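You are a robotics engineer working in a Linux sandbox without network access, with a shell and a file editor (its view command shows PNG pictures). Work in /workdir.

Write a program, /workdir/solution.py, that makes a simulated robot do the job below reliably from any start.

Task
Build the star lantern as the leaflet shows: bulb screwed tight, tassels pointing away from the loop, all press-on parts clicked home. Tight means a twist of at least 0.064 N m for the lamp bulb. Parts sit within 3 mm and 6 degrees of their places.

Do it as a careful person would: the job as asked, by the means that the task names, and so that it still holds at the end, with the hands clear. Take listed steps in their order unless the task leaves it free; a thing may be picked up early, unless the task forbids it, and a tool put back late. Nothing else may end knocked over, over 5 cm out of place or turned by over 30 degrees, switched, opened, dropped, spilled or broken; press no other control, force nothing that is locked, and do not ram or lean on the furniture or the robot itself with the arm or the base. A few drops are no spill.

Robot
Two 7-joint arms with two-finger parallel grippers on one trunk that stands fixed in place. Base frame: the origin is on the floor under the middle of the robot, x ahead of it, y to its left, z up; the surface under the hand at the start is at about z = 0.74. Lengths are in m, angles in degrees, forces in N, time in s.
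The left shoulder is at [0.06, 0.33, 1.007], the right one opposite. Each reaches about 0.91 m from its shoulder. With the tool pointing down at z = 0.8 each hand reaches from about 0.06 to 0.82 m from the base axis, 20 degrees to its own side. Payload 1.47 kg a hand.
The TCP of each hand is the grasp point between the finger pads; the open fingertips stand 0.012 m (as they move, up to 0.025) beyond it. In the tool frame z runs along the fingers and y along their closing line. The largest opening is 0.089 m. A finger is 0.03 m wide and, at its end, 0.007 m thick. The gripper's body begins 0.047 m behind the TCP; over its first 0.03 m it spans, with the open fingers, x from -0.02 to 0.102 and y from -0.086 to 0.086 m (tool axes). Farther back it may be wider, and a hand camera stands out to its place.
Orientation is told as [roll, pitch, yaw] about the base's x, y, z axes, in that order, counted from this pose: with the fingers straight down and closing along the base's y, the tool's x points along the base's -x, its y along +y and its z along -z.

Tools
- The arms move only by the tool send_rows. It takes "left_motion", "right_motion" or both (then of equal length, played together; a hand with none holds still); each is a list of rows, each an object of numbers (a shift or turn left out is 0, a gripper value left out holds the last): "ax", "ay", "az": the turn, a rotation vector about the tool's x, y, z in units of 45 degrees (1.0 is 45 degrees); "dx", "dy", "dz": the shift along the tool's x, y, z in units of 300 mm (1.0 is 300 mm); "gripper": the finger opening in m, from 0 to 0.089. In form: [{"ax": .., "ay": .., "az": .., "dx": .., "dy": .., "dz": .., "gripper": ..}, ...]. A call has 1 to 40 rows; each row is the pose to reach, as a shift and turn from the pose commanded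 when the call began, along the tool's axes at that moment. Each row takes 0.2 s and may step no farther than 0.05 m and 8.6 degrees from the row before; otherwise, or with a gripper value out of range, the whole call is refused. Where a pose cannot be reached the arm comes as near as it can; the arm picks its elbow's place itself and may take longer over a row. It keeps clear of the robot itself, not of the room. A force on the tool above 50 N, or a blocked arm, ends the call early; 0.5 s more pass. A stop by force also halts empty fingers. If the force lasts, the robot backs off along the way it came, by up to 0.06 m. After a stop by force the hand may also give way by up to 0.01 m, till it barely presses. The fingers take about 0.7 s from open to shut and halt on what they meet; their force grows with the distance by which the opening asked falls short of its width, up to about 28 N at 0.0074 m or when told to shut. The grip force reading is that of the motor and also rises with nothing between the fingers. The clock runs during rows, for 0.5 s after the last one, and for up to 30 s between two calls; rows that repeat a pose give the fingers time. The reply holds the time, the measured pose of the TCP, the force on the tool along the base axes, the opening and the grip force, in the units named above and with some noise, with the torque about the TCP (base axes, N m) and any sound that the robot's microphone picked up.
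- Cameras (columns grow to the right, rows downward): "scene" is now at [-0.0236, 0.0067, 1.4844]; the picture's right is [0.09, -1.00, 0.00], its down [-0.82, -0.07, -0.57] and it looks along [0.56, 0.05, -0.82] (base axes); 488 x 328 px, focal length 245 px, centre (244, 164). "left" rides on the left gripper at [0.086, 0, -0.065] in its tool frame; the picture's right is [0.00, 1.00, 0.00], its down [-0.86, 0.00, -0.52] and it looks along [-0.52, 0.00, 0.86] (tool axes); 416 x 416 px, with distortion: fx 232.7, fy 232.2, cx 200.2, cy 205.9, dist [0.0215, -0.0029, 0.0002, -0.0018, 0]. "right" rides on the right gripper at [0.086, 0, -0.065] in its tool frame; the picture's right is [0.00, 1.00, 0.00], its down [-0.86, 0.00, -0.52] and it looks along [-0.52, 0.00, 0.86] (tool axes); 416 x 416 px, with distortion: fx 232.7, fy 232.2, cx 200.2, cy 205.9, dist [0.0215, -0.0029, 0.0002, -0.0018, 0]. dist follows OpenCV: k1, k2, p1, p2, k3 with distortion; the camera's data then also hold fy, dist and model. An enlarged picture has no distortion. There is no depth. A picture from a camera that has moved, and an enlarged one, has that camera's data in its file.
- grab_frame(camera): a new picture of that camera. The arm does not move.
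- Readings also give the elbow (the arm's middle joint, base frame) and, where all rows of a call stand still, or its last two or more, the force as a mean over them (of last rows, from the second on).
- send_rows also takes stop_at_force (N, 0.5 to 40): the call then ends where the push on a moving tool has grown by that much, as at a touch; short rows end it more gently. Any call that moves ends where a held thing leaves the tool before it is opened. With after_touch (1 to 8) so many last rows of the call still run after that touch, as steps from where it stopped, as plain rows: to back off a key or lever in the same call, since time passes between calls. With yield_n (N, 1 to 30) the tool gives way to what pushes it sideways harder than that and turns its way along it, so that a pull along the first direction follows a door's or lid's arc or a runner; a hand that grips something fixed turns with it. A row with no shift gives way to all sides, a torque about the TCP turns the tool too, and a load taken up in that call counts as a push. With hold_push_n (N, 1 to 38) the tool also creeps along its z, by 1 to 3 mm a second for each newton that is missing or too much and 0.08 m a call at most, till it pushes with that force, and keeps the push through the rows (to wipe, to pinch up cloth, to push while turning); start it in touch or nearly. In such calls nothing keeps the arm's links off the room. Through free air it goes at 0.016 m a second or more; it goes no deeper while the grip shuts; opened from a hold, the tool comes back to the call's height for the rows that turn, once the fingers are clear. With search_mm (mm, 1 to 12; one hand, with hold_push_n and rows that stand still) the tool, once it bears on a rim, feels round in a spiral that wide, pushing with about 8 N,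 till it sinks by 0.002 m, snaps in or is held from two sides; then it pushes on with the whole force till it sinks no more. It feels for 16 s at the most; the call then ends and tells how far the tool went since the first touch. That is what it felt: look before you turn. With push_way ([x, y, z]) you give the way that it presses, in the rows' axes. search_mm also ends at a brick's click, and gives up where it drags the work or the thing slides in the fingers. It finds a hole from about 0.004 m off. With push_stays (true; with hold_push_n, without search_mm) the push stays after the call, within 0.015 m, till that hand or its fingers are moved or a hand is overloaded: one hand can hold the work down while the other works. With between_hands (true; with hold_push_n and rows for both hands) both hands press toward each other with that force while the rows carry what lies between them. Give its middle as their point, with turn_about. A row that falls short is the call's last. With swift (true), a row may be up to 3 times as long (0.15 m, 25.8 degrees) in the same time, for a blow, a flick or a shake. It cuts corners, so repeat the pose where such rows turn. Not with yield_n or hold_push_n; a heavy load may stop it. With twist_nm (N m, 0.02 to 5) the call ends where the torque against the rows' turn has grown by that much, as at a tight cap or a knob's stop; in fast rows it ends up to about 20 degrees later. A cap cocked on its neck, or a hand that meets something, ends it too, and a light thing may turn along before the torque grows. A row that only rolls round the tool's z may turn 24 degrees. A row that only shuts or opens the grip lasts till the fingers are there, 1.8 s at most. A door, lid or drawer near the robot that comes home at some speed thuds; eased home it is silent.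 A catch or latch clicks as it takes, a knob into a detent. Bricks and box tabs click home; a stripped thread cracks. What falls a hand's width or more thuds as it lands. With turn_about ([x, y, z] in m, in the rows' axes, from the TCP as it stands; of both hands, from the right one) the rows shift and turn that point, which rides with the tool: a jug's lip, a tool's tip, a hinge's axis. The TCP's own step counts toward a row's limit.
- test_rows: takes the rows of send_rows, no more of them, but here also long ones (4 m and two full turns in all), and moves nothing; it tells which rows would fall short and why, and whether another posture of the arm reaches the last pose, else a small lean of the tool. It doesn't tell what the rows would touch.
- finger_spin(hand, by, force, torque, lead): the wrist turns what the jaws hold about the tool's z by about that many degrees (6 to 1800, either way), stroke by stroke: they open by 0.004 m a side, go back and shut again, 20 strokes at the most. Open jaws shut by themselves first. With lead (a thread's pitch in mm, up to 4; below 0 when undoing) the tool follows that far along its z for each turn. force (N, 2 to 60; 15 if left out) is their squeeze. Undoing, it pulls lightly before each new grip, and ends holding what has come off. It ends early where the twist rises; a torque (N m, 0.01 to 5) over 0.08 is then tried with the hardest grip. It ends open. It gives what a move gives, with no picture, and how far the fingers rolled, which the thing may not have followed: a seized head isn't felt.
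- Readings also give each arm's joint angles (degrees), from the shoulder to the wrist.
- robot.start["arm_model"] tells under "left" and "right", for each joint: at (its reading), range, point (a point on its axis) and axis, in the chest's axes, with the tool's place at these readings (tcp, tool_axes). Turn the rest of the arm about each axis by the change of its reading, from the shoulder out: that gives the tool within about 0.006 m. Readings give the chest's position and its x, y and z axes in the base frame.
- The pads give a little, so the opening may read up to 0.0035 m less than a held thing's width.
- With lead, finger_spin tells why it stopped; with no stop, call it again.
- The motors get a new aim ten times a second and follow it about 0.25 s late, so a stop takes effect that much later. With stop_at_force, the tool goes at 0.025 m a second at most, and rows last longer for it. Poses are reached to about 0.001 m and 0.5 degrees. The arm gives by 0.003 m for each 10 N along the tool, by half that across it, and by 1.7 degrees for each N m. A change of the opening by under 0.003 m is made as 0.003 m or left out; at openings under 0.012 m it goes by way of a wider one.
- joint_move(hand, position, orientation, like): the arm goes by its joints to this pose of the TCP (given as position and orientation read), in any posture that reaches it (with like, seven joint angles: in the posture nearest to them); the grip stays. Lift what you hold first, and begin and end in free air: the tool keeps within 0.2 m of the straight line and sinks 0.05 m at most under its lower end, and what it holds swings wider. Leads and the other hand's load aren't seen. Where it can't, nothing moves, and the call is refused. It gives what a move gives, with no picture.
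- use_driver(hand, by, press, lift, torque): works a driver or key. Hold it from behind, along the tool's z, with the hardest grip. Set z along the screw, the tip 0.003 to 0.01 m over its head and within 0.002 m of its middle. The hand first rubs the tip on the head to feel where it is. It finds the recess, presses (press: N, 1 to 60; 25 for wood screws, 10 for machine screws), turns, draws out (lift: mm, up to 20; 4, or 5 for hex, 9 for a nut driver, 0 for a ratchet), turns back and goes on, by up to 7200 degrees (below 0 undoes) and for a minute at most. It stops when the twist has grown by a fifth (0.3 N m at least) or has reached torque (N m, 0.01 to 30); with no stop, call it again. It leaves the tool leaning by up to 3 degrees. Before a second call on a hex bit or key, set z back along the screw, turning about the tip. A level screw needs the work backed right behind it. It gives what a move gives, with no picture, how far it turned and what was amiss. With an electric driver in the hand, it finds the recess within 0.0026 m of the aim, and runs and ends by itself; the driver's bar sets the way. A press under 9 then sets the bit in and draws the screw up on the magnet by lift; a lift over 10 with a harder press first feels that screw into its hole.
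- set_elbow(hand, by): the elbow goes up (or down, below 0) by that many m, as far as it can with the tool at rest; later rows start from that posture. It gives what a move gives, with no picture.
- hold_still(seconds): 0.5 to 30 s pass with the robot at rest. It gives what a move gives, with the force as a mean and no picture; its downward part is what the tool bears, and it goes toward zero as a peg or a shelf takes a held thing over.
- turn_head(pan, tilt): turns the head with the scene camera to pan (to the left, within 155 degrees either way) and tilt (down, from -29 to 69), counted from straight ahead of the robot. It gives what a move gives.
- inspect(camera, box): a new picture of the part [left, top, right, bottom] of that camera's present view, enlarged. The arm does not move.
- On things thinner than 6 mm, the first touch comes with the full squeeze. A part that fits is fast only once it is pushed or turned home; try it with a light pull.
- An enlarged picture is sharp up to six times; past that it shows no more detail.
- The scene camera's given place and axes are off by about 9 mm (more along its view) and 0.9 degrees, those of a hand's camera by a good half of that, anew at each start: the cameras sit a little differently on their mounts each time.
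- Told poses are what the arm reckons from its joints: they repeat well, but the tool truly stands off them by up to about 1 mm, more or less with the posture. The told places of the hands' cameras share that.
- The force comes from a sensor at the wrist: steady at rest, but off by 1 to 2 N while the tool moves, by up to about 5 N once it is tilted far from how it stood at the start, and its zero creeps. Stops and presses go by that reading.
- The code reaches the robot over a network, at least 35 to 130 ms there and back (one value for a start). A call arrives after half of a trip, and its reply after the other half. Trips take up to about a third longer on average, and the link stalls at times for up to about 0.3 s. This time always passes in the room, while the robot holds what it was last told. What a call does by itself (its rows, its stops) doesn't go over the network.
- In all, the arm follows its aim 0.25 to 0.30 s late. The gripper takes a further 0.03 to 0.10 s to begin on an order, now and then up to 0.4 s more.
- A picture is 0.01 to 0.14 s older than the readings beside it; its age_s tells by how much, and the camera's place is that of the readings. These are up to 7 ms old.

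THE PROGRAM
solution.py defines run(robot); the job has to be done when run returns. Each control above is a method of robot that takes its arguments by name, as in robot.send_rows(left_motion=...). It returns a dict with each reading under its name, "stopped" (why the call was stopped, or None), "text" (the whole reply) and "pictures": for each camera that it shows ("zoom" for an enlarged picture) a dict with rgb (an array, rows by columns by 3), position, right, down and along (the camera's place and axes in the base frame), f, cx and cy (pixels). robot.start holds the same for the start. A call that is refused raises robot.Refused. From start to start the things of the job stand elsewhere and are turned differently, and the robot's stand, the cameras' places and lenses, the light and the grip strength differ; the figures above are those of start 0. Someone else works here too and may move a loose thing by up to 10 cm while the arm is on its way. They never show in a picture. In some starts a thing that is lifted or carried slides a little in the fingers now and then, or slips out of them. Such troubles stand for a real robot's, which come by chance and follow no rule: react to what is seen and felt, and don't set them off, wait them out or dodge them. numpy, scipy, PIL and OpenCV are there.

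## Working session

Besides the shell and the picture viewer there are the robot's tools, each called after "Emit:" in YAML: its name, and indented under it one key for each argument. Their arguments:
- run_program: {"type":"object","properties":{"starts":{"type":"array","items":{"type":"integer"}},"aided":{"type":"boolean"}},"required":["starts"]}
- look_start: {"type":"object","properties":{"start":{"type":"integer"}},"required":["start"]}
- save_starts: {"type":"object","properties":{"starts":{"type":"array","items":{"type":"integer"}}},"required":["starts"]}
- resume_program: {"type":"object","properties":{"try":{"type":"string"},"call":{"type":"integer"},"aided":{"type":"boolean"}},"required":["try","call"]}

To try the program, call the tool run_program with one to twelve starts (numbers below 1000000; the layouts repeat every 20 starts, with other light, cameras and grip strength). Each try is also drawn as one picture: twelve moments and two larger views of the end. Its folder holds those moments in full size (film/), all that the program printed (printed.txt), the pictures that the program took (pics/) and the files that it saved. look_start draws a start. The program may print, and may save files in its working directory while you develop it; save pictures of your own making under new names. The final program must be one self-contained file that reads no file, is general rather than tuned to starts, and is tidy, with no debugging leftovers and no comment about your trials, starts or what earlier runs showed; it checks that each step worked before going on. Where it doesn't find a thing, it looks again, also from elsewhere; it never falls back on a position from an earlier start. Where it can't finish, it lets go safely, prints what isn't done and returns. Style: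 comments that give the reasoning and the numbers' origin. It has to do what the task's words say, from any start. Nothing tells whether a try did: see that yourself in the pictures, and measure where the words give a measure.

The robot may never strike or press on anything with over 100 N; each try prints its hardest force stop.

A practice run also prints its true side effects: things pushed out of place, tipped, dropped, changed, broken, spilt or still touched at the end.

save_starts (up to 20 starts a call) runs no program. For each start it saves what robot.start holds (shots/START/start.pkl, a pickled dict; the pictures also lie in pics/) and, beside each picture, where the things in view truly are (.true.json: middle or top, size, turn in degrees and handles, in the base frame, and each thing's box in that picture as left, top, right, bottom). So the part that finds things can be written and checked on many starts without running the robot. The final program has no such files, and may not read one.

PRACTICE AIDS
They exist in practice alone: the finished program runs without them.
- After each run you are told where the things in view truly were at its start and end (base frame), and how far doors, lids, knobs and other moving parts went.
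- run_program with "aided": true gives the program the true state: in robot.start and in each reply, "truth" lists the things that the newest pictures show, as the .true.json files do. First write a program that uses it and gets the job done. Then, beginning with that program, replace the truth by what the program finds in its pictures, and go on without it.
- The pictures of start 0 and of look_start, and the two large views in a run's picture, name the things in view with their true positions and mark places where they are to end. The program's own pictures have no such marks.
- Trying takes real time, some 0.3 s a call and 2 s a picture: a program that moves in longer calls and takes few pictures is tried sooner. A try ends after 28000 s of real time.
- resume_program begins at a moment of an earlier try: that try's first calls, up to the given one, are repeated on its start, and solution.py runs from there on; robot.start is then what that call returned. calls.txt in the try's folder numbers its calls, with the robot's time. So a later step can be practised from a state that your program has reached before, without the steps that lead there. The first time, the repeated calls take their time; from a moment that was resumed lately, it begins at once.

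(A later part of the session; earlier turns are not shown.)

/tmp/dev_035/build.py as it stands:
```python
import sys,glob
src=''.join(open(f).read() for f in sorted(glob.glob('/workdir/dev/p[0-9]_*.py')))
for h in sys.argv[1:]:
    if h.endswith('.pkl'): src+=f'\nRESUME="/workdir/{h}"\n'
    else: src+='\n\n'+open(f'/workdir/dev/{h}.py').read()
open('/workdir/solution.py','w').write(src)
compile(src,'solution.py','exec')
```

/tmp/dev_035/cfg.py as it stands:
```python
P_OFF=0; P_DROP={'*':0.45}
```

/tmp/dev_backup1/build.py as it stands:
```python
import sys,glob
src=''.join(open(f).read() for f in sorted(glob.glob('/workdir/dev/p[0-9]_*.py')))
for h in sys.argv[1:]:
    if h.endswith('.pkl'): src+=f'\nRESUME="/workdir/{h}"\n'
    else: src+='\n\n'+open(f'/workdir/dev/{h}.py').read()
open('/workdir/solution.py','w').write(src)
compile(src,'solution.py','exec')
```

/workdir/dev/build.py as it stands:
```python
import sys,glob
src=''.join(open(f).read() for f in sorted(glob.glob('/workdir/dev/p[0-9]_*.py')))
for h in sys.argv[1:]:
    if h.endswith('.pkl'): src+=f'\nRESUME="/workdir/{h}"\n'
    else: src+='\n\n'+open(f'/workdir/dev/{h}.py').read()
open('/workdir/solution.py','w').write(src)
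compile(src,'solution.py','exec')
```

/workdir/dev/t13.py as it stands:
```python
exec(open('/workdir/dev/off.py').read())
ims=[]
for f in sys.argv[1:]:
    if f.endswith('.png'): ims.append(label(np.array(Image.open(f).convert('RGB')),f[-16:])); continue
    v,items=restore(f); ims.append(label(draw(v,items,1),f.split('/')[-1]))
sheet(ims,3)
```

```bash
cd /workdir && python dev/build.py; python dev/sum.py 043_start11 043_start33 | grep -v "^  " | cut -c1-260; grep -h "rival" runs/043_start*/log.txt | sed 's/\[ *-*0\..*\]//' | cut -c1-80
```

```text
## 043_start11
 G16
38 bulb: L(ln64,t29) h.94 v7.9 ok.75/.83z5.4 ok.76/.75z-0.0
71 shade: R(ln64,t25) h.94 v3.3 b16 ok.88/.88z0.3 v5.0 *snap b42
114 slat 1: L(ln0,t0) h.85 v2.0 ok.72/.63
134 slat 2: L(ln0,t1) v2.1 !!the fingers missed the slat take
145 slat 2: hunt(483 311 753 -1 -0 3 0.76) hunt(483 312 753 -0 0 3 0.78) L(ln0,t0) h.73 ok.49/.66
177 slat 3: L(ln0,t0) h.84~4mm/2 v0.9 ok.67/.64
195 slat 4: L(ln0,t1) h.79 INJECT end 1 v7.6 !!the slat 4 is not seen in its place check
213 slat 4: hunt(484 74 776 1 -3 54 0.75) hunt(485 75 776 -0 -3 54 0.77) L(ln0,t3) h.82 v3.6 ok.75/.67
244 bead: R(ln16,t15) h.88 v3.8 ok.96/.96z0.3
266 slat 5: L(ln0,t2) v2.5 h.79 INJECT end -1 v15.8 h.88 ok.68/.72
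296 rosette 1: L(ln-8,t8) h.76 v3.6 h.79 *snap b16 ok.90/.90z0.6
318 rosette 2: R(ln8,t8) h.78 INJECT yaw 10 v3.4 h.77 *snap b16 ok.94/.95z1.1
347 rosette 3: R(ln0,t0) h.80 *snap v2.4 ok.91/.91z1.2
365 rosette 4: R(ln-24,t24) h.73~1mm/4 INJECT yaw -5 v2.2 h.75 *snap b16 ok.89/.89z0.3
392 rosette 5: R(ln8,t8) h.82 v3.6 h.78 *snap b16 ok.93/.93z1.5
415 star: R(ln8,t8) h.89 v5.4 h.88 *snap b16 ok.96/.96z2.5
440 tassel 1: R(ln-8,t8) !!the tassel slipped out of the fingers read
451 tassel 1: hunt(469 -93 761 -179 5 -145 0.77) hunt(469 -93 762 -180 10 -145 0.74) R(ln0,t1) h.86~6mm/2 INJECT yaw 7 v8.1 h.86 b16 ok.87/.85z-0.9 v3.1 *snap b42
503 tassel 2: RTURN(ln33,t33) !!the tassel has to be laid down anew first take
513 tassel 2: v4.3 laid[455 -342 754 -180 0 -123 34] hunt(454 -341 751 -0 5 -123 0.74) hunt(454 -341 752 180 2 -123 0.76) RTURN(ln33,t33) !!the tassel has to be laid down anew first take
542 tassel 2: v3.5 laid[700 -268 754 -90 0 -134 58] hunt(702 -268 749 -104 -5 -137 0.60) hunt(702 -269 748 -93 -2 -134 0.58) RTURN(ln71,t22) close0.40/2 hunt(702 -269 748 -89 -4 -135 0.67) hunt(702 -269 748 -90 -4 -135 0.57) RTURN(ln62,t22) !!the tassel has to
592 tassel 2: v3.6 laid[425 -337 754 -90 0 -79 21] hunt(426 -338 749 -91 -3 -79 0.64) hunt(425 -338 749 -90 -3 -78 0.63) RTURN(ln57,t33) !!the tassel has to be laid down anew first take
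622 tassel 2: v11.5 laid[398 -326 758 -20 0 9 37] hunt(397 -326 745 -0 -0 8 0.82) R(ln-8,t8) h.84 v2.7 h.83 b16 ok.88/.88z1.1 v3.2 *snap b42
FINAL bulb:[0,0,0] shade:[0,0,1] slat 1:[-1,-1,0]y0 slat 2:[0,-1,0]y0 slat 3:[-1,-1,0]y0 slat 4:[0,0,0]y0 bead:[0,0,0] slat 5:[0,0,0]y0 rosette 1:[0,0,-1]y0 rosette 2:[0,0,-2]y1 rosette 3:[0,-1,-1]y1 rosette 4:[-1,0,-1]y-1 rosette 5:[0,0,-1]y0 star:[2,0,2]y0 t
end real 2247
## 043_start33
 G16
38 bulb: L(ln64,t26) h.96 v7.5 ok.82/.92z5.8 LANT0.56/2 ok.92/.92z-0.1
71 shade: R(ln64,t26) h.91 v3.1 b16 ok.87/.87z0.1 v5.8 *snap b42
112 slat 1: L(ln0,t2) L(ln0,t3) h.93 LANT0.67/1 INJECT end 1 v1.6 !!the slat 1 is not seen in its place check
134 slat 1: hunt(530 92 750 1 0 -17 0.86) L(ln0,t1) h.92 LANT0.58/0 LANT0.64/0 ok.73/.71
159 slat 2: L(ln0,t0) h.89 LANT0.65/0 ok.57/.75
177 slat 3: L(ln0,t1) h.91 !!the slat 3 is not seen in its place check
195 slat 3: hunt(556 53 756 -0 0 90 0.88) L(ln0,t0) h.91 INJECT end 1 ok.53/.46
220 slat 4: L(ln0,t0) h.91 !!the slat 4 is not seen in its place check
240 slat 4: hunt(486 76 763 -0 -0 -127 0.56) hunt(487 76 760 -2 1 -127 0.84) L(ln0,t2) h.83 LANT0.67/0 !!the slat 4 is not seen in its place check
271 slat 4: hunt(486 76 763 0 -0 -127 0.54) hunt(486 76 760 -1 1 -126 0.83) L(ln0,t1) h.91 INJECT end -1 !!the slat 4 is not seen in its place check
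302 slat 4: hunt(486 75 765 -0 -1 -126 0.45) hunt(487 74 760 -2 1 -125 0.78) L(ln0,t2) h.92 !!the slat 4 is not seen in its place check
333 slat 4: hunt(486 76 762 0 -0 -127 0.57) hunt(486 75 760 -1 1 -126 0.85) L(ln0,t1) h.92 !!the slat 4 is not seen in its place check
364 slat 4: hunt(486 76 760 1 -1 53 0.74) hunt(486 76 760 2 -1 53 0.85) L(ln0,t2) h.89 !!the slat 4 is not seen in its place check
395 slat 4: hunt(486 75 760 1 -1 54 0.72) hunt(486 75 760 1 -1 54 0.85) L(ln0,t2) h.91 !!the slat 4 is not seen in its place check
426 slat 4: hunt(486 76 763 0 -0 -126 0.59) hunt(486 75 760 -1 1 -126 0.84) L(ln0,t1) h.93 !!the slat 4 is not seen in its place check
457 slat 4: hunt(486 76 763 0 -0 -126 0.55) hunt(486 76 760 -1 1 -126 0.81) L(ln0,t1) !!the slat slipped out of the fingers read
480 slat 4: hunt(487 79 761 1 -1 54 0.73) hunt(487 78 761 1 -1 54 0.81) L(ln0,t2) h.83 LANT0.66/0 !!the slat 4 is not seen in its place check
511 slat 4: hunt(486 76 763 0 -0 -127 0.61) hunt(486 76 760 -2 1 -126 0.83) L(ln0,t2) h.93 !!the slat 4 is not seen in its place check
542 slat 4: hunt(486 76 760 1 -1 54 0.74) hunt(486 76 761 1 -1 54 0.85) L(ln0,t2) h.93 !!the slat 4 is not seen in its place check
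573 slat 4: hunt(485 76 762 -0 -0 -127 0.54) hunt(485 76 760 -1 1 -127 0.85) L(ln0,t1) h.90 ok.57/.47
604 bead: R(ln-16,t16) h.87 v3.1 ok.90/.92z2.5
624 slat 5: L(ln0,t0) h.88 v1.9 ok.70/.49
646 rosette 1: R(ln16,t17) h.76 INJECT yaw -11 v8.8 h.79 h.75 b16 ok.75/.79z2.4 v3.0 b42 !!the rosette 1 did not snap home press
708 rosette 1: hunt(641 49 781 1 -2 16 IN 0.89) b42 !!the rosette 1 did not snap home press
736 rosette 1: hunt(641 49 781 3 3 -104 IN 0.90) b42 !!the rosette 1 did not snap home press
764 rosette 1: hunt(641 47 780 1 -2 15 IN 0.86) b42 !!the rosette 1 did not snap home press
SystemError: cap

791 rosette 1: hunt(641 48 780 -0 -2 16 IN 0.85)
FINAL bulb:[1,0,0] shade:[1,0,1] slat 1:[5,1,0]y9 slat 2:[9,-5,-3]y7t2 slat 3:[12,5,-6]y13 slat 4:[2,-6,-6]y8t4 bead:[16,16,1]t9 slat 5:[4,0,-7]y8t4 rosette 1:[1,18,-2]y10t4 rosette 2:[211,-94,16]y10t4 rosette 3:[-39,-98,-30]y-12 rosette 4:[65,-114,4]y10t4 ros
end real 2388
[134 300s] check slat 1 0.72 0.63  rival 0.43
[177 395s] check slat 2 0.49 0.66  rival 0.49
[195 426s] check slat 3 0.67 0.64  rival 0.37
[244 545s] check slat 4 0.75 0.67  rival 0.49
[296 640s] check slat 5 0.68 0.72  rival 0.59
[159 355s] check slat 1 0.73 0.71  rival 0.50
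[177 383s] check slat 2 0.57 0.75  rival 0.59
[220 474s] check slat 3 0.53 0.46  rival 0.50
[604 1490s] check slat 4 0.57 0.47  rival 0.44
[646 1578s] check slat 5 0.70 0.49  rival 0.47
```

```bash
cd /workdir; grep -h finger_spin runs/043_start33/calls.log | cut -c1-330; echo; for r in runs/03[3-9]_* runs/04[13]_*; do [ -f $r/calls.log ] && echo $r $(grep finger_spin $r/calls.log | tail -1 | sed 's/.*\] T/T/; s/gap.*twist/ /' | cut -c1-130) $(grep -B1 "check bulb" $r/log.txt | grep lantern | tail -1 | awk '{print $4,$NF}'); done
```

```text
68 157.4 finger_spin left [517.3  51.7 802.6] [0.4, 0.1, -0.1] F[0.0, -0.1, -0.1] T[0.01, -0.01, 0.0] gap 0.0377   ''  360.0
69 192.2 finger_spin left [517.   52.7 800.3] [0.3, -0.4, 59.3] F[0.1, -0.2, 0.2] T[0.02, 0.01, 0.0] gap 0.0377  the twist at the wrist rose to the torque asked for ''  314.0

runs/033_start3 T[-0.01, -0.07, 0.03] at the wrist rose to the torque asked for '' 317.0 0.91 -1.38]
runs/033_start4 T[0.02, -0.01, -0.01] at the wrist rose to the torque asked for '' 314.0 0.93 -0.21]
runs/033_start5 T[0.05, -0.04, 0.0] at the wrist rose to the torque asked for '' 314.0 0.96 -0.61]
runs/034_start1 T[0.03, 0.03, 0.01] at the wrist rose to the torque asked for '' 321.0 0.91 -0.36]
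runs/034_start6 T[-0.05, 0.01, 0.0] at the wrist rose to the torque asked for '' 312.0 0.96 -0.33]
runs/034_start7 T[-0.04, -0.09, 0.0] at the wrist rose to the torque asked for '' 322.0 0.94 -0.17]
runs/034_start8 T[0.01, 0.05, 0.01] at the wrist rose to the torque asked for '' 308.0 0.95 -0.18]
runs/035_start2 T[-0.01, 0.08, -0.02] at the wrist rose to the torque asked for '' 315.0 0.92 -0.55]
runs/035_start3 T[-0.02, -0.04, 0.01] at the wrist rose to the torque asked for '' 318.0 0.91 ]
runs/035_start4 T[0.02, -0.03, 0.0] at the wrist rose to the torque asked for '' 314.0 0.93 ]
runs/035_start9 T[-0.06, -0.04, 0.01] at the wrist rose to the torque asked for '' 320.0 0.96 -0.04]
runs/036_start0 T[0.0, -0.04, 0.01] at the wrist rose to the torque asked for '' 314.0 0.93 -0.02]
runs/036_start3 T[-0.02, 0.0, 0.02] at the wrist rose to the torque asked for '' 318.0 0.91 -1.54]
runs/036_start4 T[0.0, -0.01, -0.01] at the wrist rose to the torque asked for '' 314.0 0.93 -0.31]
runs/036_start9 T[0.04, 0.0, 0.01] at the wrist rose to the torque asked for '' 310.0 0.97 -0.08]
runs/037_start24 T[0.05, 0.09, 0.01] at the wrist rose to the torque asked for '' 314.0 0.96 -0.59]
runs/037_start29 T[0.03, 0.0, -0.01] at the wrist rose to the torque asked for '' 317.0 0.95 -0.37]
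runs/037_start3 T[-0.01, -0.05, 0.02] at the wrist rose to the torque asked for '' 322.0 0.90 -3.38]
runs/037_start5 T[0.04, 0.03, 0.0] at the wrist rose to the torque asked for '' 315.0 0.96 -7.17]
runs/038_start29
runs/039_start20 T[0.02, -0.03, -0.01] at the wrist rose to the torque asked for '' 314.0 0.95 -0.31]
runs/039_start23 T[0.04, 0.06, 0.0] at the wrist rose to the torque asked for '' 319.0 0.90 -0.09]
runs/039_start25 T[-0.03, 0.01, 0.0] at the wrist rose to the torque asked for '' 312.0 0.96 -0.12]
runs/039_start27 T[0.01, -0.03, 0.01] at the wrist rose to the torque asked for '' 309.0 0.96 -0.02]
runs/041_start11 T[0.04, 0.04, 0.01] at the wrist rose to the torque asked for '' 321.0 0.87 -0.24]
runs/043_start11 T[0.11, 0.11, 0.0] at the wrist rose to the torque asked for '' 322.0 0.87 -0.32]
runs/043_start33 T[0.02, 0.01, 0.0] at the wrist rose to the torque asked for '' 314.0 0.56 -0.68]
```

```bash
cd /workdir && R=runs/043_start11; python dev/t13.py $R/v134_check.pkl $R/v177_check.pkl $R/v195_check.pkl $R/v213_trouble.pkl $R/v244_check.pkl $R/v296_check.pkl
```

```text
(no output)
```

View /workdir/pics/m.png

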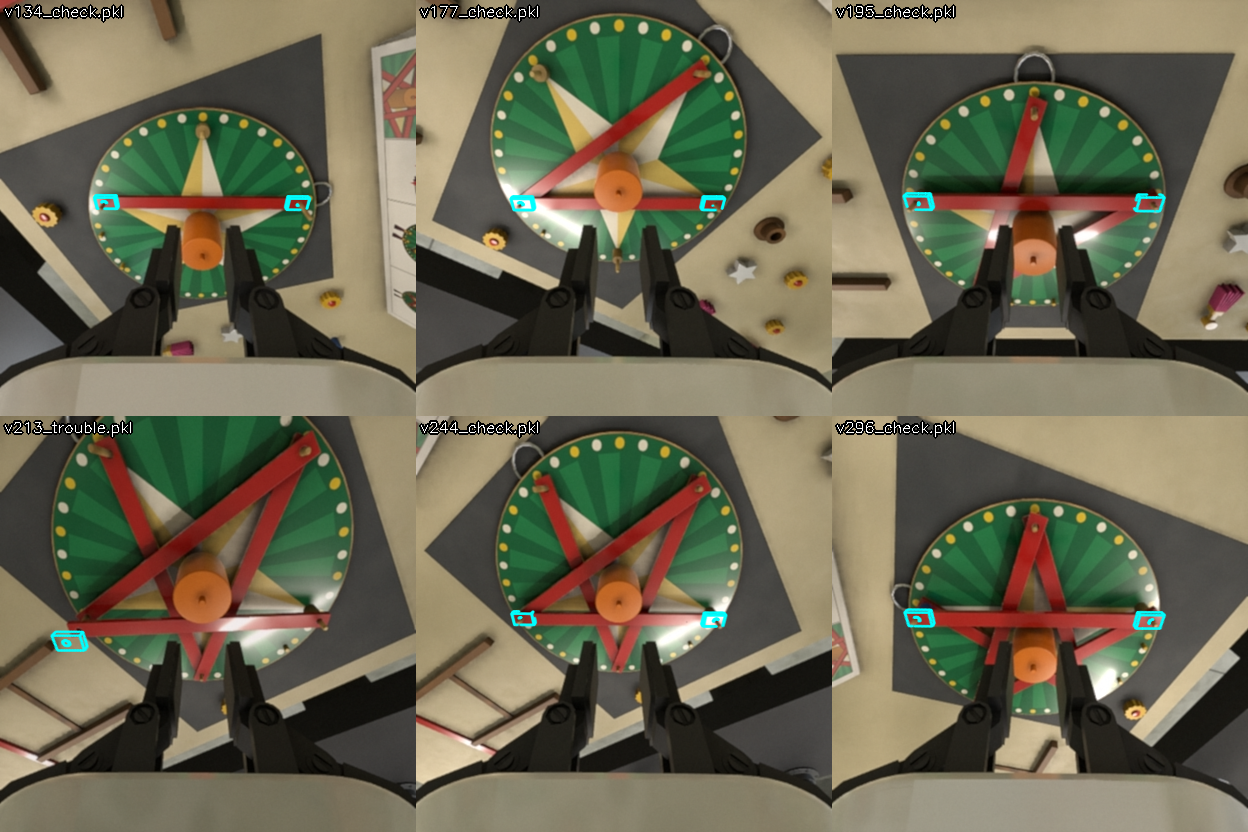

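```bash
cd /workdir && ls dev && wc -l dev/p*.py solution.py
```

```text
ba.py
build.py
cap.py
cfg.py
e1.py
e2.py
ed.py
exp0.py
hook.py
inj.py
kin.py
kin_test.py
lg.sh
lib0.py
meas.py
meas2.py
mk.sh
mont.py
obs.pkl
off.py
ov.py
p1_geom.py
p2_model.py
p3_vision.py
p4_arm.py
p5_world.py
p6_job.py
shapefit.py
show.py
starts.py
sum.py
t.py
t10.py
t11.py
t12.py
t13.py
t14.py
t14b.py
t15.py
t16.py
t2.py
t3.py
t5.py
t6.py
t7.py
t8.py
t9.py
th.py
unused.py
vis0.py
x.pkl
x1.py
   180 dev/p1_geom.py
   201 dev/p2_model.py
   351 dev/p3_vision.py
   201 dev/p4_arm.py
   288 dev/p5_world.py
   743 dev/p6_job.py
  1964 solution.py
  3928 total
```

```bash
cd /workdir && cat dev/ed.py dev/build.py dev/cfg.py dev/inj.py
```

```text
def sub(f,a,b):
    f='/workdir/dev/'+f; s=open(f).read(); assert s.count(a)==1,(f,a[:60],s.count(a)); open(f,'w').write(s.replace(a,b))
def between(f,a,b,new):
    f='/workdir/dev/'+f; s=open(f).read(); assert s.count(a)==1,(f,a,s.count(a)); i=s.index(a); j=s.index(b,i+1); open(f,'w').write(s[:i]+new+s[j:])
P1,P2,P3,P4,P5,P6,H='p1_geom.py p2_model.py p3_vision.py p4_arm.py p5_world.py p6_job.py hook.py'.split()
import sys,glob
src=''.join(open(f).read() for f in sorted(glob.glob('/workdir/dev/p[0-9]_*.py')))
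for h in sys.argv[1:]:
    if h.endswith('.pkl'): src+=f'\nRESUME="/workdir/{h}"\n'
    else: src+='\n\n'+open(f'/workdir/dev/{h}.py').read()
open('/workdir/solution.py','w').write(src)
compile(src,'solution.py','exec')
P_OFF=0; P_DROP={'*':0}; P_YAW=0.5; P_END=0.4; P_LANT=0
# dev only: provoked misses and drops, to practise the recovery
def inject():
    rng=np.random.default_rng(int(abs(SPY.start['left_position'][0])*1e6)+SPY.start['pictures']['scene']['rgb'].sum()%1000); done=set()
    ota=Job.take_aim
    def take_aim(j,arm,step):
        T=ota(j,arm,step)
        if step not in done and step.part is not SLAT and rng.random()<P_OFF:
            done.add(step); d=polar(rng.uniform(1,2.2),rng.uniform(0,360)); log('INJECT off',d.round(1)[:2]); T=pose(d*MM)@T
        return T
    Job.take_aim=take_aim
    ogo=Job.go_over; dropped=set()
    def go_over(j,arm,step):
        first=step not in dropped; dropped.add(step)
        if not(first and rng.random()<P_DROP.get(step.part.name,P_DROP['*'])): return ogo(j,arm,step)
        q0=arm.joints.copy(); u=min(1,rng.uniform(0.1,1.4))
        _,poses,q1=j.choose(arm,j.seatings(step,inv(arm.held[1]),arm.gap,j.table.obstacles()))
        q=q0+(q1-q0)*u; T=arm.chain.forward(q)[0]
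        if u==1 or T[0,3]<0.33 or T[0,3]>0.68: ogo(j,arm,step)
        else:
            try: j.travel(arm,T,q)
            except Trouble: ogo(j,arm,step)
        log('INJECT drop',(arm.pose[:3,3]/MM).round()); arm.send([arm.aim]*3,min(.089,arm.gap+.014)); arm.send([arm.aim],0)
    Job.go_over=go_over
EXTRA.append(inject)
def inject2():
    rng=np.random.default_rng(SPY.start['pictures']['scene']['rgb'].sum()%1000); done=set()
    ota=Job.take_aim
    def take_aim(j,arm,step):
        T=ota(j,arm,step)
        if step not in done and step.part in (STAR,TASSEL,ROSETTE) and rng.random()<P_YAW:
            done.add(step); a=rng.choice([-1,1])*rng.uniform(5,11); log('INJECT yaw',round(a)); P=pose((j.table.lantern@step.seat)[:3,3]); T=P@turn(Z,a)@inv(P)@T
        if step not in done and step.part is SLAT and rng.random()<P_END:
            done.add(step); e=rng.choice([-1,1]); log('INJECT end',e); P=pose(apply(j.table.lantern@step.seat,e*.119*X)); T=P@turn(Z,1.0)@inv(P)@T
        return T
    Job.take_aim=take_aim
    otk=Job.take; moved=set()
    def take(j,step):
        arm=otk(j,step)
        if step not in moved and rng.random()<P_LANT:
            moved.add(step); d=polar(rng.uniform(.02,.07),rng.uniform(0,360)); a=rng.uniform(-20,20); log('INJECT lantern',(d/MM).round(),round(a)); j.table.lantern=pose(d)@j.table.lantern@turn(Z,a)
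        return arm
    Job.take=take
EXTRA.append(inject2)
```

```bash
cd /workdir && cat dev/p1_geom.py dev/p2_model.py
```

```text
"""Builds the star lantern: finds each part, carries it to its place, presses it home and checks it.

Poses are 4 x 4 matrices in metres. Shapes are written in millimetres, as they were measured in
enlarged pictures. The fits leave less than a millimetre of play, which is less than the error of
the arms and cameras, so a held part and the lantern are always measured by the same camera from
the same spot: the errors common to both then drop out.
"""
import contextlib
import functools
import itertools
import re
from dataclasses import dataclass

import cv2
import numpy as np
from numpy.linalg import inv, norm
from scipy.ndimage import binary_erosion
from scipy.optimize import least_squares
from scipy.spatial import ConvexHull, KDTree
from scipy.spatial.transform import Rotation

MM = 0.001
X, Y, Z = np.eye(3)
DOWN = np.diag([-1.0, 1.0, -1.0, 1.0])  # the tool at roll, pitch and yaw 0
TABLE = 0.74                            # the height that the task gives; the cameras refine it


class Trouble(Exception):
    """A step did not go as it should and has to be tried anew."""


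class Refusal(Trouble):
    """The robot would not do what was asked, and has not moved."""


class Missing(Trouble):
    """A search of the whole table has not found the part."""


class Link:
    """The robot's controls, with an ear on every reply: only its snap tells that a part is home."""

    def __init__(self, robot):
        self.robot, self.start, self.snaps = robot, robot.start, 0

    def call(self, control, **arguments):
        try:
            reply = getattr(self.robot, control)(**arguments)
        except self.robot.Refused as refusal:
            raise Refusal(f'{control} was refused: {refusal}') from refusal
        self.snaps += bool(re.search(r'heard:.*(snap|click)', reply['text']))
        return reply


# ---------------------------------------------------------------------------------------------
# Poses and shapes

def pose(position=(0, 0, 0), axes=np.eye(3)):
    T = np.eye(4)
    T[:3, :3], T[:3, 3] = axes, position
    return T


def turn(axis, degrees):
    return pose(axes=Rotation.from_rotvec(np.radians(degrees) * axis).as_matrix())


def nudge(x):
    """The pose of a shift x[:3] and a rotation vector x[3:]."""
    return pose(x[:3], Rotation.from_rotvec(x[3:]).as_matrix())


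def motion(T):
    """The shift and the rotation vector of a pose."""
    return np.r_[T[:3, 3], Rotation.from_matrix(T[:3, :3]).as_rotvec()]


def raised(T, height):
    return pose(height * Z) @ T


def apply(T, points):
    return np.asarray(points) @ T[:3, :3].T + T[:3, 3]


def apart(A, B):
    """Distance and angle (degrees) between two poses."""
    cosine = (np.trace(A[:3, :3].T @ B[:3, :3]) - 1) / 2
    return norm(A[:3, 3] - B[:3, 3]), np.degrees(np.arccos(np.clip(cosine, -1, 1)))


def tilt(T):
    """How far a tool leans from pointing straight down, in degrees."""
    return np.degrees(np.arccos(np.clip(-T[2, 2], -1, 1)))


def heading(direction):
    return np.degrees(np.arctan2(direction[1], direction[0]))


def polar(radius, degrees, z=0.0):
    return np.array([radius * np.cos(np.radians(degrees)), radius * np.sin(np.radians(degrees)), z])


def lathe(*profile, at=(0, 0, 0)):
    """Corners of a round body, from (radius, height) pairs."""
    step = 10 if max(profile)[0] > 6 else 20
    return np.array([polar(r, a, z) + at for r, z in profile for a in range(0, 360, step)]) * MM


def ring(radius, z, x=0):
    """The rim of a hole, as a thin disc just off the face."""
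    return lathe((radius, z - 0.005), (radius, z + 0.005), at=(x, 0, 0))


def block(xs, ys, zs):
    return np.array(list(itertools.product(xs, ys, zs))) * MM


def toothed(count, outer, inner, heights):
    """One convex wedge for each point of a star or tooth of a wheel."""
    half = 180 / count
    wedge = [(0, 0), (inner, -half), (outer, 0), (inner, half)]
    return [np.array([polar(r, a + 2 * half * k, z) for r, a in wedge for z in heights]) * MM
            for k in range(count)]


class Shape:
    """A union of convex pieces, each given by its corners."""

    def __init__(self, *pieces):
        self.pieces, self.planes, marks, cloud, volumes = pieces, [], [], [], []
        for k, corners in enumerate(pieces):
            hull = ConvexHull(corners)
            faces = hull.equations
            volumes.append(hull.volume)
            self.planes.append(np.unique(faces.round(7), axis=0))
            for face, (ends, neighbours) in enumerate(zip(hull.simplices, hull.neighbors)):
                for i, other in enumerate(neighbours):
                    if other > face and faces[face, :3] @ faces[other, :3] < 0.9999:
                        a, b = corners[np.delete(ends, i)]
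                        count = int(np.ceil(norm(b - a) / (1.5 * MM)))
                        spots = a + np.outer((np.arange(count) + 0.5) / count, b - a)
                        rest = np.r_[(b - a) / norm(b - a), faces[face, :3], faces[other, :3], k]
                        # Long edges get fewer marks, or they would outvote the ends of a slat.
                        marks.append(np.c_[spots, np.tile(rest, (count, 1))][::max(1, count // 25)])
                        cloud.extend(spots)
        # Marks along all edges: place, direction, the normals of the two faces, and the piece.
        self.marks, self.along, self.left, self.right, self.owner = np.hsplit(np.vstack(marks), [3, 6, 9, 12])
        self.corners = np.vstack(pieces)
        self.middle = np.average([corners.mean(0) for corners in pieces], 0, volumes)
        self.cloud = np.array(cloud)[np.unique(np.round(np.array(cloud) / (3 * MM)), axis=0, return_index=True)[1]]
        spread = ((self.cloud - self.middle) ** 2).mean(0)
        self.radii = np.sqrt(spread.sum() - spread)  # about its three axes

    def placed(self, T):
        return [apply(T, piece) for piece in self.pieces]

    def distance(self, points):
        """A lower bound of the distance to the nearest of the points; below zero if one is inside."""
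        return min((points @ p[:, :3].T + p[:, 3]).max(1).min(initial=1.0) for p in self.planes)

    def hides(self, points, eye, owner=None, margin=0.05 * MM):
        """Which points are hidden from the eye by pieces other than their owner."""
        hidden = np.zeros(len(points), bool)
        for k, planes in enumerate(self.planes):
            slope = (eye - points) @ planes[:, :3].T + 1e-12
            crossing = (margin - points @ planes[:, :3].T - planes[:, 3]) / slope
            enters = np.where(slope < 0, crossing, 0).max(1).clip(0)
            leaves = np.where(slope > 0, crossing, 1).min(1)
            hidden |= (enters < leaves) & (owner != k)
        return hidden

    def outline(self, eye):
        """The marks on the silhouette and on visible sharp edges, with their directions."""
        left, right = (((eye - self.marks) * normal).sum(1) > 0 for normal in (self.left, self.right))
        sharp = (self.left * self.right).sum(1) < 0.5
        shown = np.flatnonzero((left != right) | (left & sharp))
        shown = shown[~self.hides(self.marks[shown], eye, self.owner[shown, 0])]
        return self.marks[shown], self.along[shown]


# ---------------------------------------------------------------------------------------------
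# The kit. A part's origin is the mouth of the hole in its underside (the bulb's: its tip), and its
# z points up once it is fitted. The lantern's origin is the middle of its face, with x to the loop.

@dataclass(frozen=True, eq=False)
class Hold:
    """Where the pads may lie on a part. They close along the frame's y, and the tool may lean about it."""
    frame: np.ndarray
    width: float
    cost: float


def holds(width, z, xs=(0,), spins=(0,)):
    return tuple(Hold(pose(np.array([x, 0, z]) * MM) @ turn(Z, spin), width * MM, 0.3 * rank)
                 for rank, x in enumerate(xs) for spin in spins)


def tipped(axis, *angles):
    return tuple((axis, angle) for angle in angles)


@dataclass(frozen=True, eq=False)
class Part:
    name: str
    shape: Shape
    colours: tuple
    period: float             # degrees about its z after which it looks the same; 0 if it is round
    rests: tuple              # (axis, degrees) from upright: the ways it lies when it is laid out
    lays: tuple               # the ways in which it may be let go: it stays so, or falls upright
    holds: tuple              # those with which it can be fitted
    bare: float               # the fingers then stay this far above its underside (the bead drops home)
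    crown: tuple = None       # press-on parts: the height of the face to press, and the finger gap for it
    reversible: bool = False  # whether it is the same upside down
    mistakes: tuple = (0,)    # turns about its z by which a fit may be off and still match most edges

    def turns(self):
        return [turn(Z, angle) for angle in range(0, 360, self.period or 15)]

    def variants(self, T, heights=(0,)):
        """The poses from which a fit near T has to start so as not to miss the true one."""
        return [raised(T, height) @ turn(Z, angle) for height in heights for angle in self.mistakes]

    def nearest(self, T, near):
        """Of the poses that look like T, the one that is turned least from near."""
        if self.reversible and T[:3, 2] @ near[:3, 2] < 0:
            T = self.flipped(T)
        R = T[:3, :3].T @ near[:3, :3]
        angle = heading([R[0, 0] + R[1, 1], R[1, 0] - R[0, 1]])
        return T @ turn(Z, round(angle / self.period) * self.period if self.period else angle)

    def flipped(self, T, axis=X, degrees=180):
        return T @ pose(self.shape.middle) @ turn(axis, degrees) @ pose(-self.shape.middle)

    def levelled(self, T):
        """T turned the short way so that one of its sides is down, and then tipped onto each of the others."""
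        up = max((side * axis for axis in (X, Y, Z) for side in (1, -1)), key=lambda axis: T[2, :3] @ axis)
        hinge = np.cross(up, T[2, :3])
        T = self.flipped(T, hinge / (norm(hinge) + 1e-9), np.degrees(np.arcsin(norm(hinge))))
        return [T] + [self.flipped(T, axis, degrees) for axis in (X, Y) for degrees in (90, 180, 270)]

    def lying(self, T, floor):
        """The turn of T, with the part's middle over the origin and its lowest corner on the floor."""
        T = pose(axes=T[:3, :3]) @ pose(-self.shape.middle)
        return raised(T, floor - apply(T, self.shape.corners)[:, 2].min())


UPRIGHT, LYING = tipped(Y, 0), tipped(Y, 90)

BULB = Part('bulb', Shape(lathe((4, 0), (6.75, 3.1), (6.75, 17.5)),
                          lathe((9.1, 17.6), (12.5, 23), (12.5, 38), (9.5, 44), (4, 46))),
            ('white',), 0, LYING, tipped(Y, 90, -90), holds(25, 31), 12 * MM)
SHADE = Part('shade', Shape(lathe((24.05, 0), (24.05, 54.2)), ring(21, -0.1), lathe((2.8, 54.3), (2.8, 62), (2.2, 63))),
             ('orange',), 0, LYING + UPRIGHT, tipped(Y, 0, 90, -90), holds(48, 32), 9 * MM, crown=(54 * MM, 16 * MM))
SLAT = Part('slat', Shape(block((-129, 129), (-7.9, 7.9), (0, 6)),
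                          *(ring(2.9, z, x) for x in (-118.9, 118.9) for z in (-0.1, 6.1))),
            ('red',), 180, UPRIGHT, tipped(X, 0, 50, -50, 130, -130, 180),
            holds(16, 3, (50, 60, 40, 75, 20), (180,)), 0.8 * MM, reversible=True)
SLAT_END = Shape(block((105, 129), (-7.9, 7.9), (0, 6)), ring(2.9, 6.1, 118.9))
BEAD = Part('bead', Shape(lathe((7, 0), (7, 18)), ring(2.9, -0.1), ring(2.9, 18.1)),
            ('blue',), 0, UPRIGHT + LYING, tipped(Y, 0, 90, -90), holds(13.6, 10), -12 * MM, reversible=True)
ROSETTE = Part('rosette', Shape(*(apply(turn(Z, 15), tooth) for tooth in toothed(12, 15.8, 13.5, (2.4, 14.1))),
                                lathe((13, 0), (13, 2.39)), lathe((6.9, 14.11), (5, 17.3))),
               ('yellow', 'red'), 30, UPRIGHT, tipped(Y, 0, 25, -25, 90, -90, 180),
               holds(30, 8), 2 * MM, crown=(16 * MM, 0))
STAR = Part('star', Shape(*toothed(5, 23.8, 12, (1.5, 12.8)), lathe((7, 0), (7, 1.49))),
            ('white',), 72, UPRIGHT, tipped(Y, 0, 25, -25, -90, 180),
            holds(45.6, 7, (7.4,), (0, 180)), 2 * MM, crown=(14 * MM, 0))
TASSEL = Part('tassel', Shape(lathe((8.9, 0), (8.9, 12.5), (8.4, 13)), block((8, 21), (-3.9, 3.9), (1, 7.5)),
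                              block((21.1, 31.2), (-7.2, 7.2), (-5.8, 9.3)),
                              *(apply(pose(np.array([30, 2.73 * k, 0]) * MM) @ turn(Z, 3.15 * k),
                                      block((0, length), (-1.25, 1.25), (-5.8, 10)))
                                for k, length in zip(np.arange(-2.5, 3), (43, 40) * 3))),
              ('yellow', 'magenta'), 360, UPRIGHT, tipped(X, 0, 20, -20, 90, -90, 180),
              holds(18, 7, spins=(0, 180)), 2 * MM, crown=(13 * MM, 0),
              mistakes=tuple(3.15 * k for k in range(-4, 5)))  # one strand for another
PARTS = (SLAT, TASSEL, ROSETTE, SHADE, BEAD, STAR, BULB)

# The posts in the order in which the slats join them, with the heights of collar and top (mm).
POSTS = [polar(125, 144 * k) for k in range(5)]
COLLARS, POST_TOPS = (0, 0, 6, 12, 18), (39, 21, 27, 33, 39)
PEGS = [np.array([-131.6, y, 0]) for y in (30, -30)]
DISC, FACE = 146 * MM, 10 * MM  # the back's radius, and its face's height over the table
MAT, RAILS = 2 * MM, 14 * MM     # the heights of the mat under it, and of the rails under the slats
FITTINGS = Shape(*(lathe((2.5, 0), (2.5, top - 1), (1.7, top), at=at) for at, top in zip(POSTS, POST_TOPS)),
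                 *(lathe((7, 0), (7, collar), at=at) for at, collar in zip(POSTS, COLLARS) if collar),
                 *(lathe((2.8, 0), (2.8, 8), (2, 9), at=at) for at in PEGS),
                 lathe((10.5, 0), (10.5, 18)), lathe((20.7, 0), (20.7, 7)))
BACK = Shape(*(lathe((radius, -8), (radius, 0)) for radius in range(146, 30, -16)),  # in rings, to mark its face too
             lathe((11, -5), (11, -2), at=(157, 0, 0)))                              # the loop


@dataclass(frozen=True, eq=False)
class Step:
    name: str
    part: Part
    seat: np.ndarray  # the part's pose on the lantern
    entry: float      # how far above the seat it first meets its post, peg or socket


def leaflet_steps():
    def step(name, part, at, z, entry, facing=0):
        return Step(name, part, pose((at + z * Z) * MM) @ turn(Z, facing), entry * MM)

    def slat(k):
        a, b = k, (k + 1) % 5
        return step(f'slat {k + 1}', SLAT, (POSTS[a] + POSTS[b]) / 2, 6 * k,
                    max(POST_TOPS[a], POST_TOPS[b]) - 6 * k, heading(POSTS[b] - POSTS[a]))

    middle = np.zeros(3)
    return [step('bulb', BULB, middle, 1, 17), step('shade', SHADE, middle, 0, 7),
            *map(slat, range(4)), step('bead', BEAD, POSTS[0], 6, 33), slat(4),
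            *(step(f'rosette {k + 1}', ROSETTE, POSTS[k], POST_TOPS[k] - 8, 8, 15) for k in range(5)),
            step('star', STAR, middle, 54, 9),
            *(step(f'tassel {k + 1}', TASSEL, PEGS[k], 0, 9, 180) for k in range(2))]


STEPS = leaflet_steps()


class Print:
    """The pattern on the lantern's face: a star, and 40 dots of 4 mm radius round the rim."""
    star = np.array([polar((125, 47.7)[k % 2], 36 * k) for k in range(10)]) * MM
    dots = np.array([polar(138, 9 * k) for k in range(40)]) * MM
    whites = np.array([polar(r, 72 * k + a) for k in range(5)
                       for r, a in ((50, -12), (65, -7), (80, -4), (45, -20))]) * MM

    def __init__(self):
        marks = [(dot + polar(4 * MM, a), polar(1, a + 90)) for dot in self.dots for a in range(0, 360, 30)]
        for a, b in zip(self.star, np.roll(self.star, -1, axis=0)):
            marks += [(a + (b - a) * t, (b - a) / norm(b - a)) for t in np.linspace(0.1, 0.9, 20)]
        self.marks, self.along = np.array(marks).transpose(1, 0, 2)

    def outline(self, eye):
        """All edges run anticlockwise round what is pale."""
        return self.marks, self.along

    def patches(self, colours):
        """The convex patches that have one of the colours: each point of the star is half yellow, half white."""
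        halves = [np.array([0 * X, self.star[k], self.star[k - 9]]) for k in range(10)]
        dots = [dot + lathe((4, 0)) for dot in self.dots]
        return [patch for k, patch in enumerate(halves + dots) if ('yellow', 'white')[k % 2] in colours]

    def green(self, cell):
        """A map of the face: 1 where it is green, -1 where it is pale and just outside it."""
        size = int((DISC + 10 * MM) / cell)
        x, y = np.mgrid[-size:size + 1, -size:size + 1] * cell
        face = np.where(np.hypot(x, y) < DISC, 1, -1 * (np.hypot(x, y) < size * cell)).astype(np.float32)
        for corners in [self.star] + [dot + lathe((4, 0)) for dot in self.dots]:
            cv2.fillPoly(face, [((corners[:, 1::-1] / cell + size) * 16).astype(np.int32)], -1, shift=4)
        return face


PRINT = Print()

# ---------------------------------------------------------------------------------------------
# The hand, in tool axes, as measured in side views

PAD = 16 * MM  # half a finger's width
OPENING, RELEASE = 12 * MM, 8 * MM  # by how much the fingers open wider than a part, to take it and to let go
BODY = Shape(block((-25, 25), (-51, 51), (-47, -130)))
BULK = Shape(*BODY.pieces, block((-60, -30), (-18, 18), (-85, -130)),      # the box on its back
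             np.vstack([block((70, 108), (-16, 16), (-80, -95)), block((94,), (-16, 16), (-64,)),
                        block((30,), (-8, 8), (-130,))]),                  # the camera on its stalk
             lathe((45, -130), (50, -190), (105, -215), (105, -290)))      # the wrist


def fingertip(gap):
    """How far the fingertips stand beyond the TCP: they swing on links of 55 mm."""
    return 0.012 + np.sqrt(0.055 ** 2 - (0.035465 - (0.0889 - gap) / 2) ** 2) - 0.04204


@functools.cache
def fingers(gap_mm):
    tip = fingertip(gap_mm * MM) / MM
    pad = block((-16, 16), (0, 8), (0, -40))
    back = np.vstack([block((-8, 8), (0, 8), (0,)), block((-8, 8), (15,), (-9,)), block((-14, 14), (0, 30), (-55,))])
    knuckle = np.vstack([block((-8, 8), (0, 30), (-55,)), block((-8, 8), (0, 54), (-68, -80))])
    return Shape(*((piece + np.array([0, gap_mm / 2, tip]) * MM) * [1, side, 1]
                   for piece in (pad, back, knuckle) for side in (1, -1)))
```

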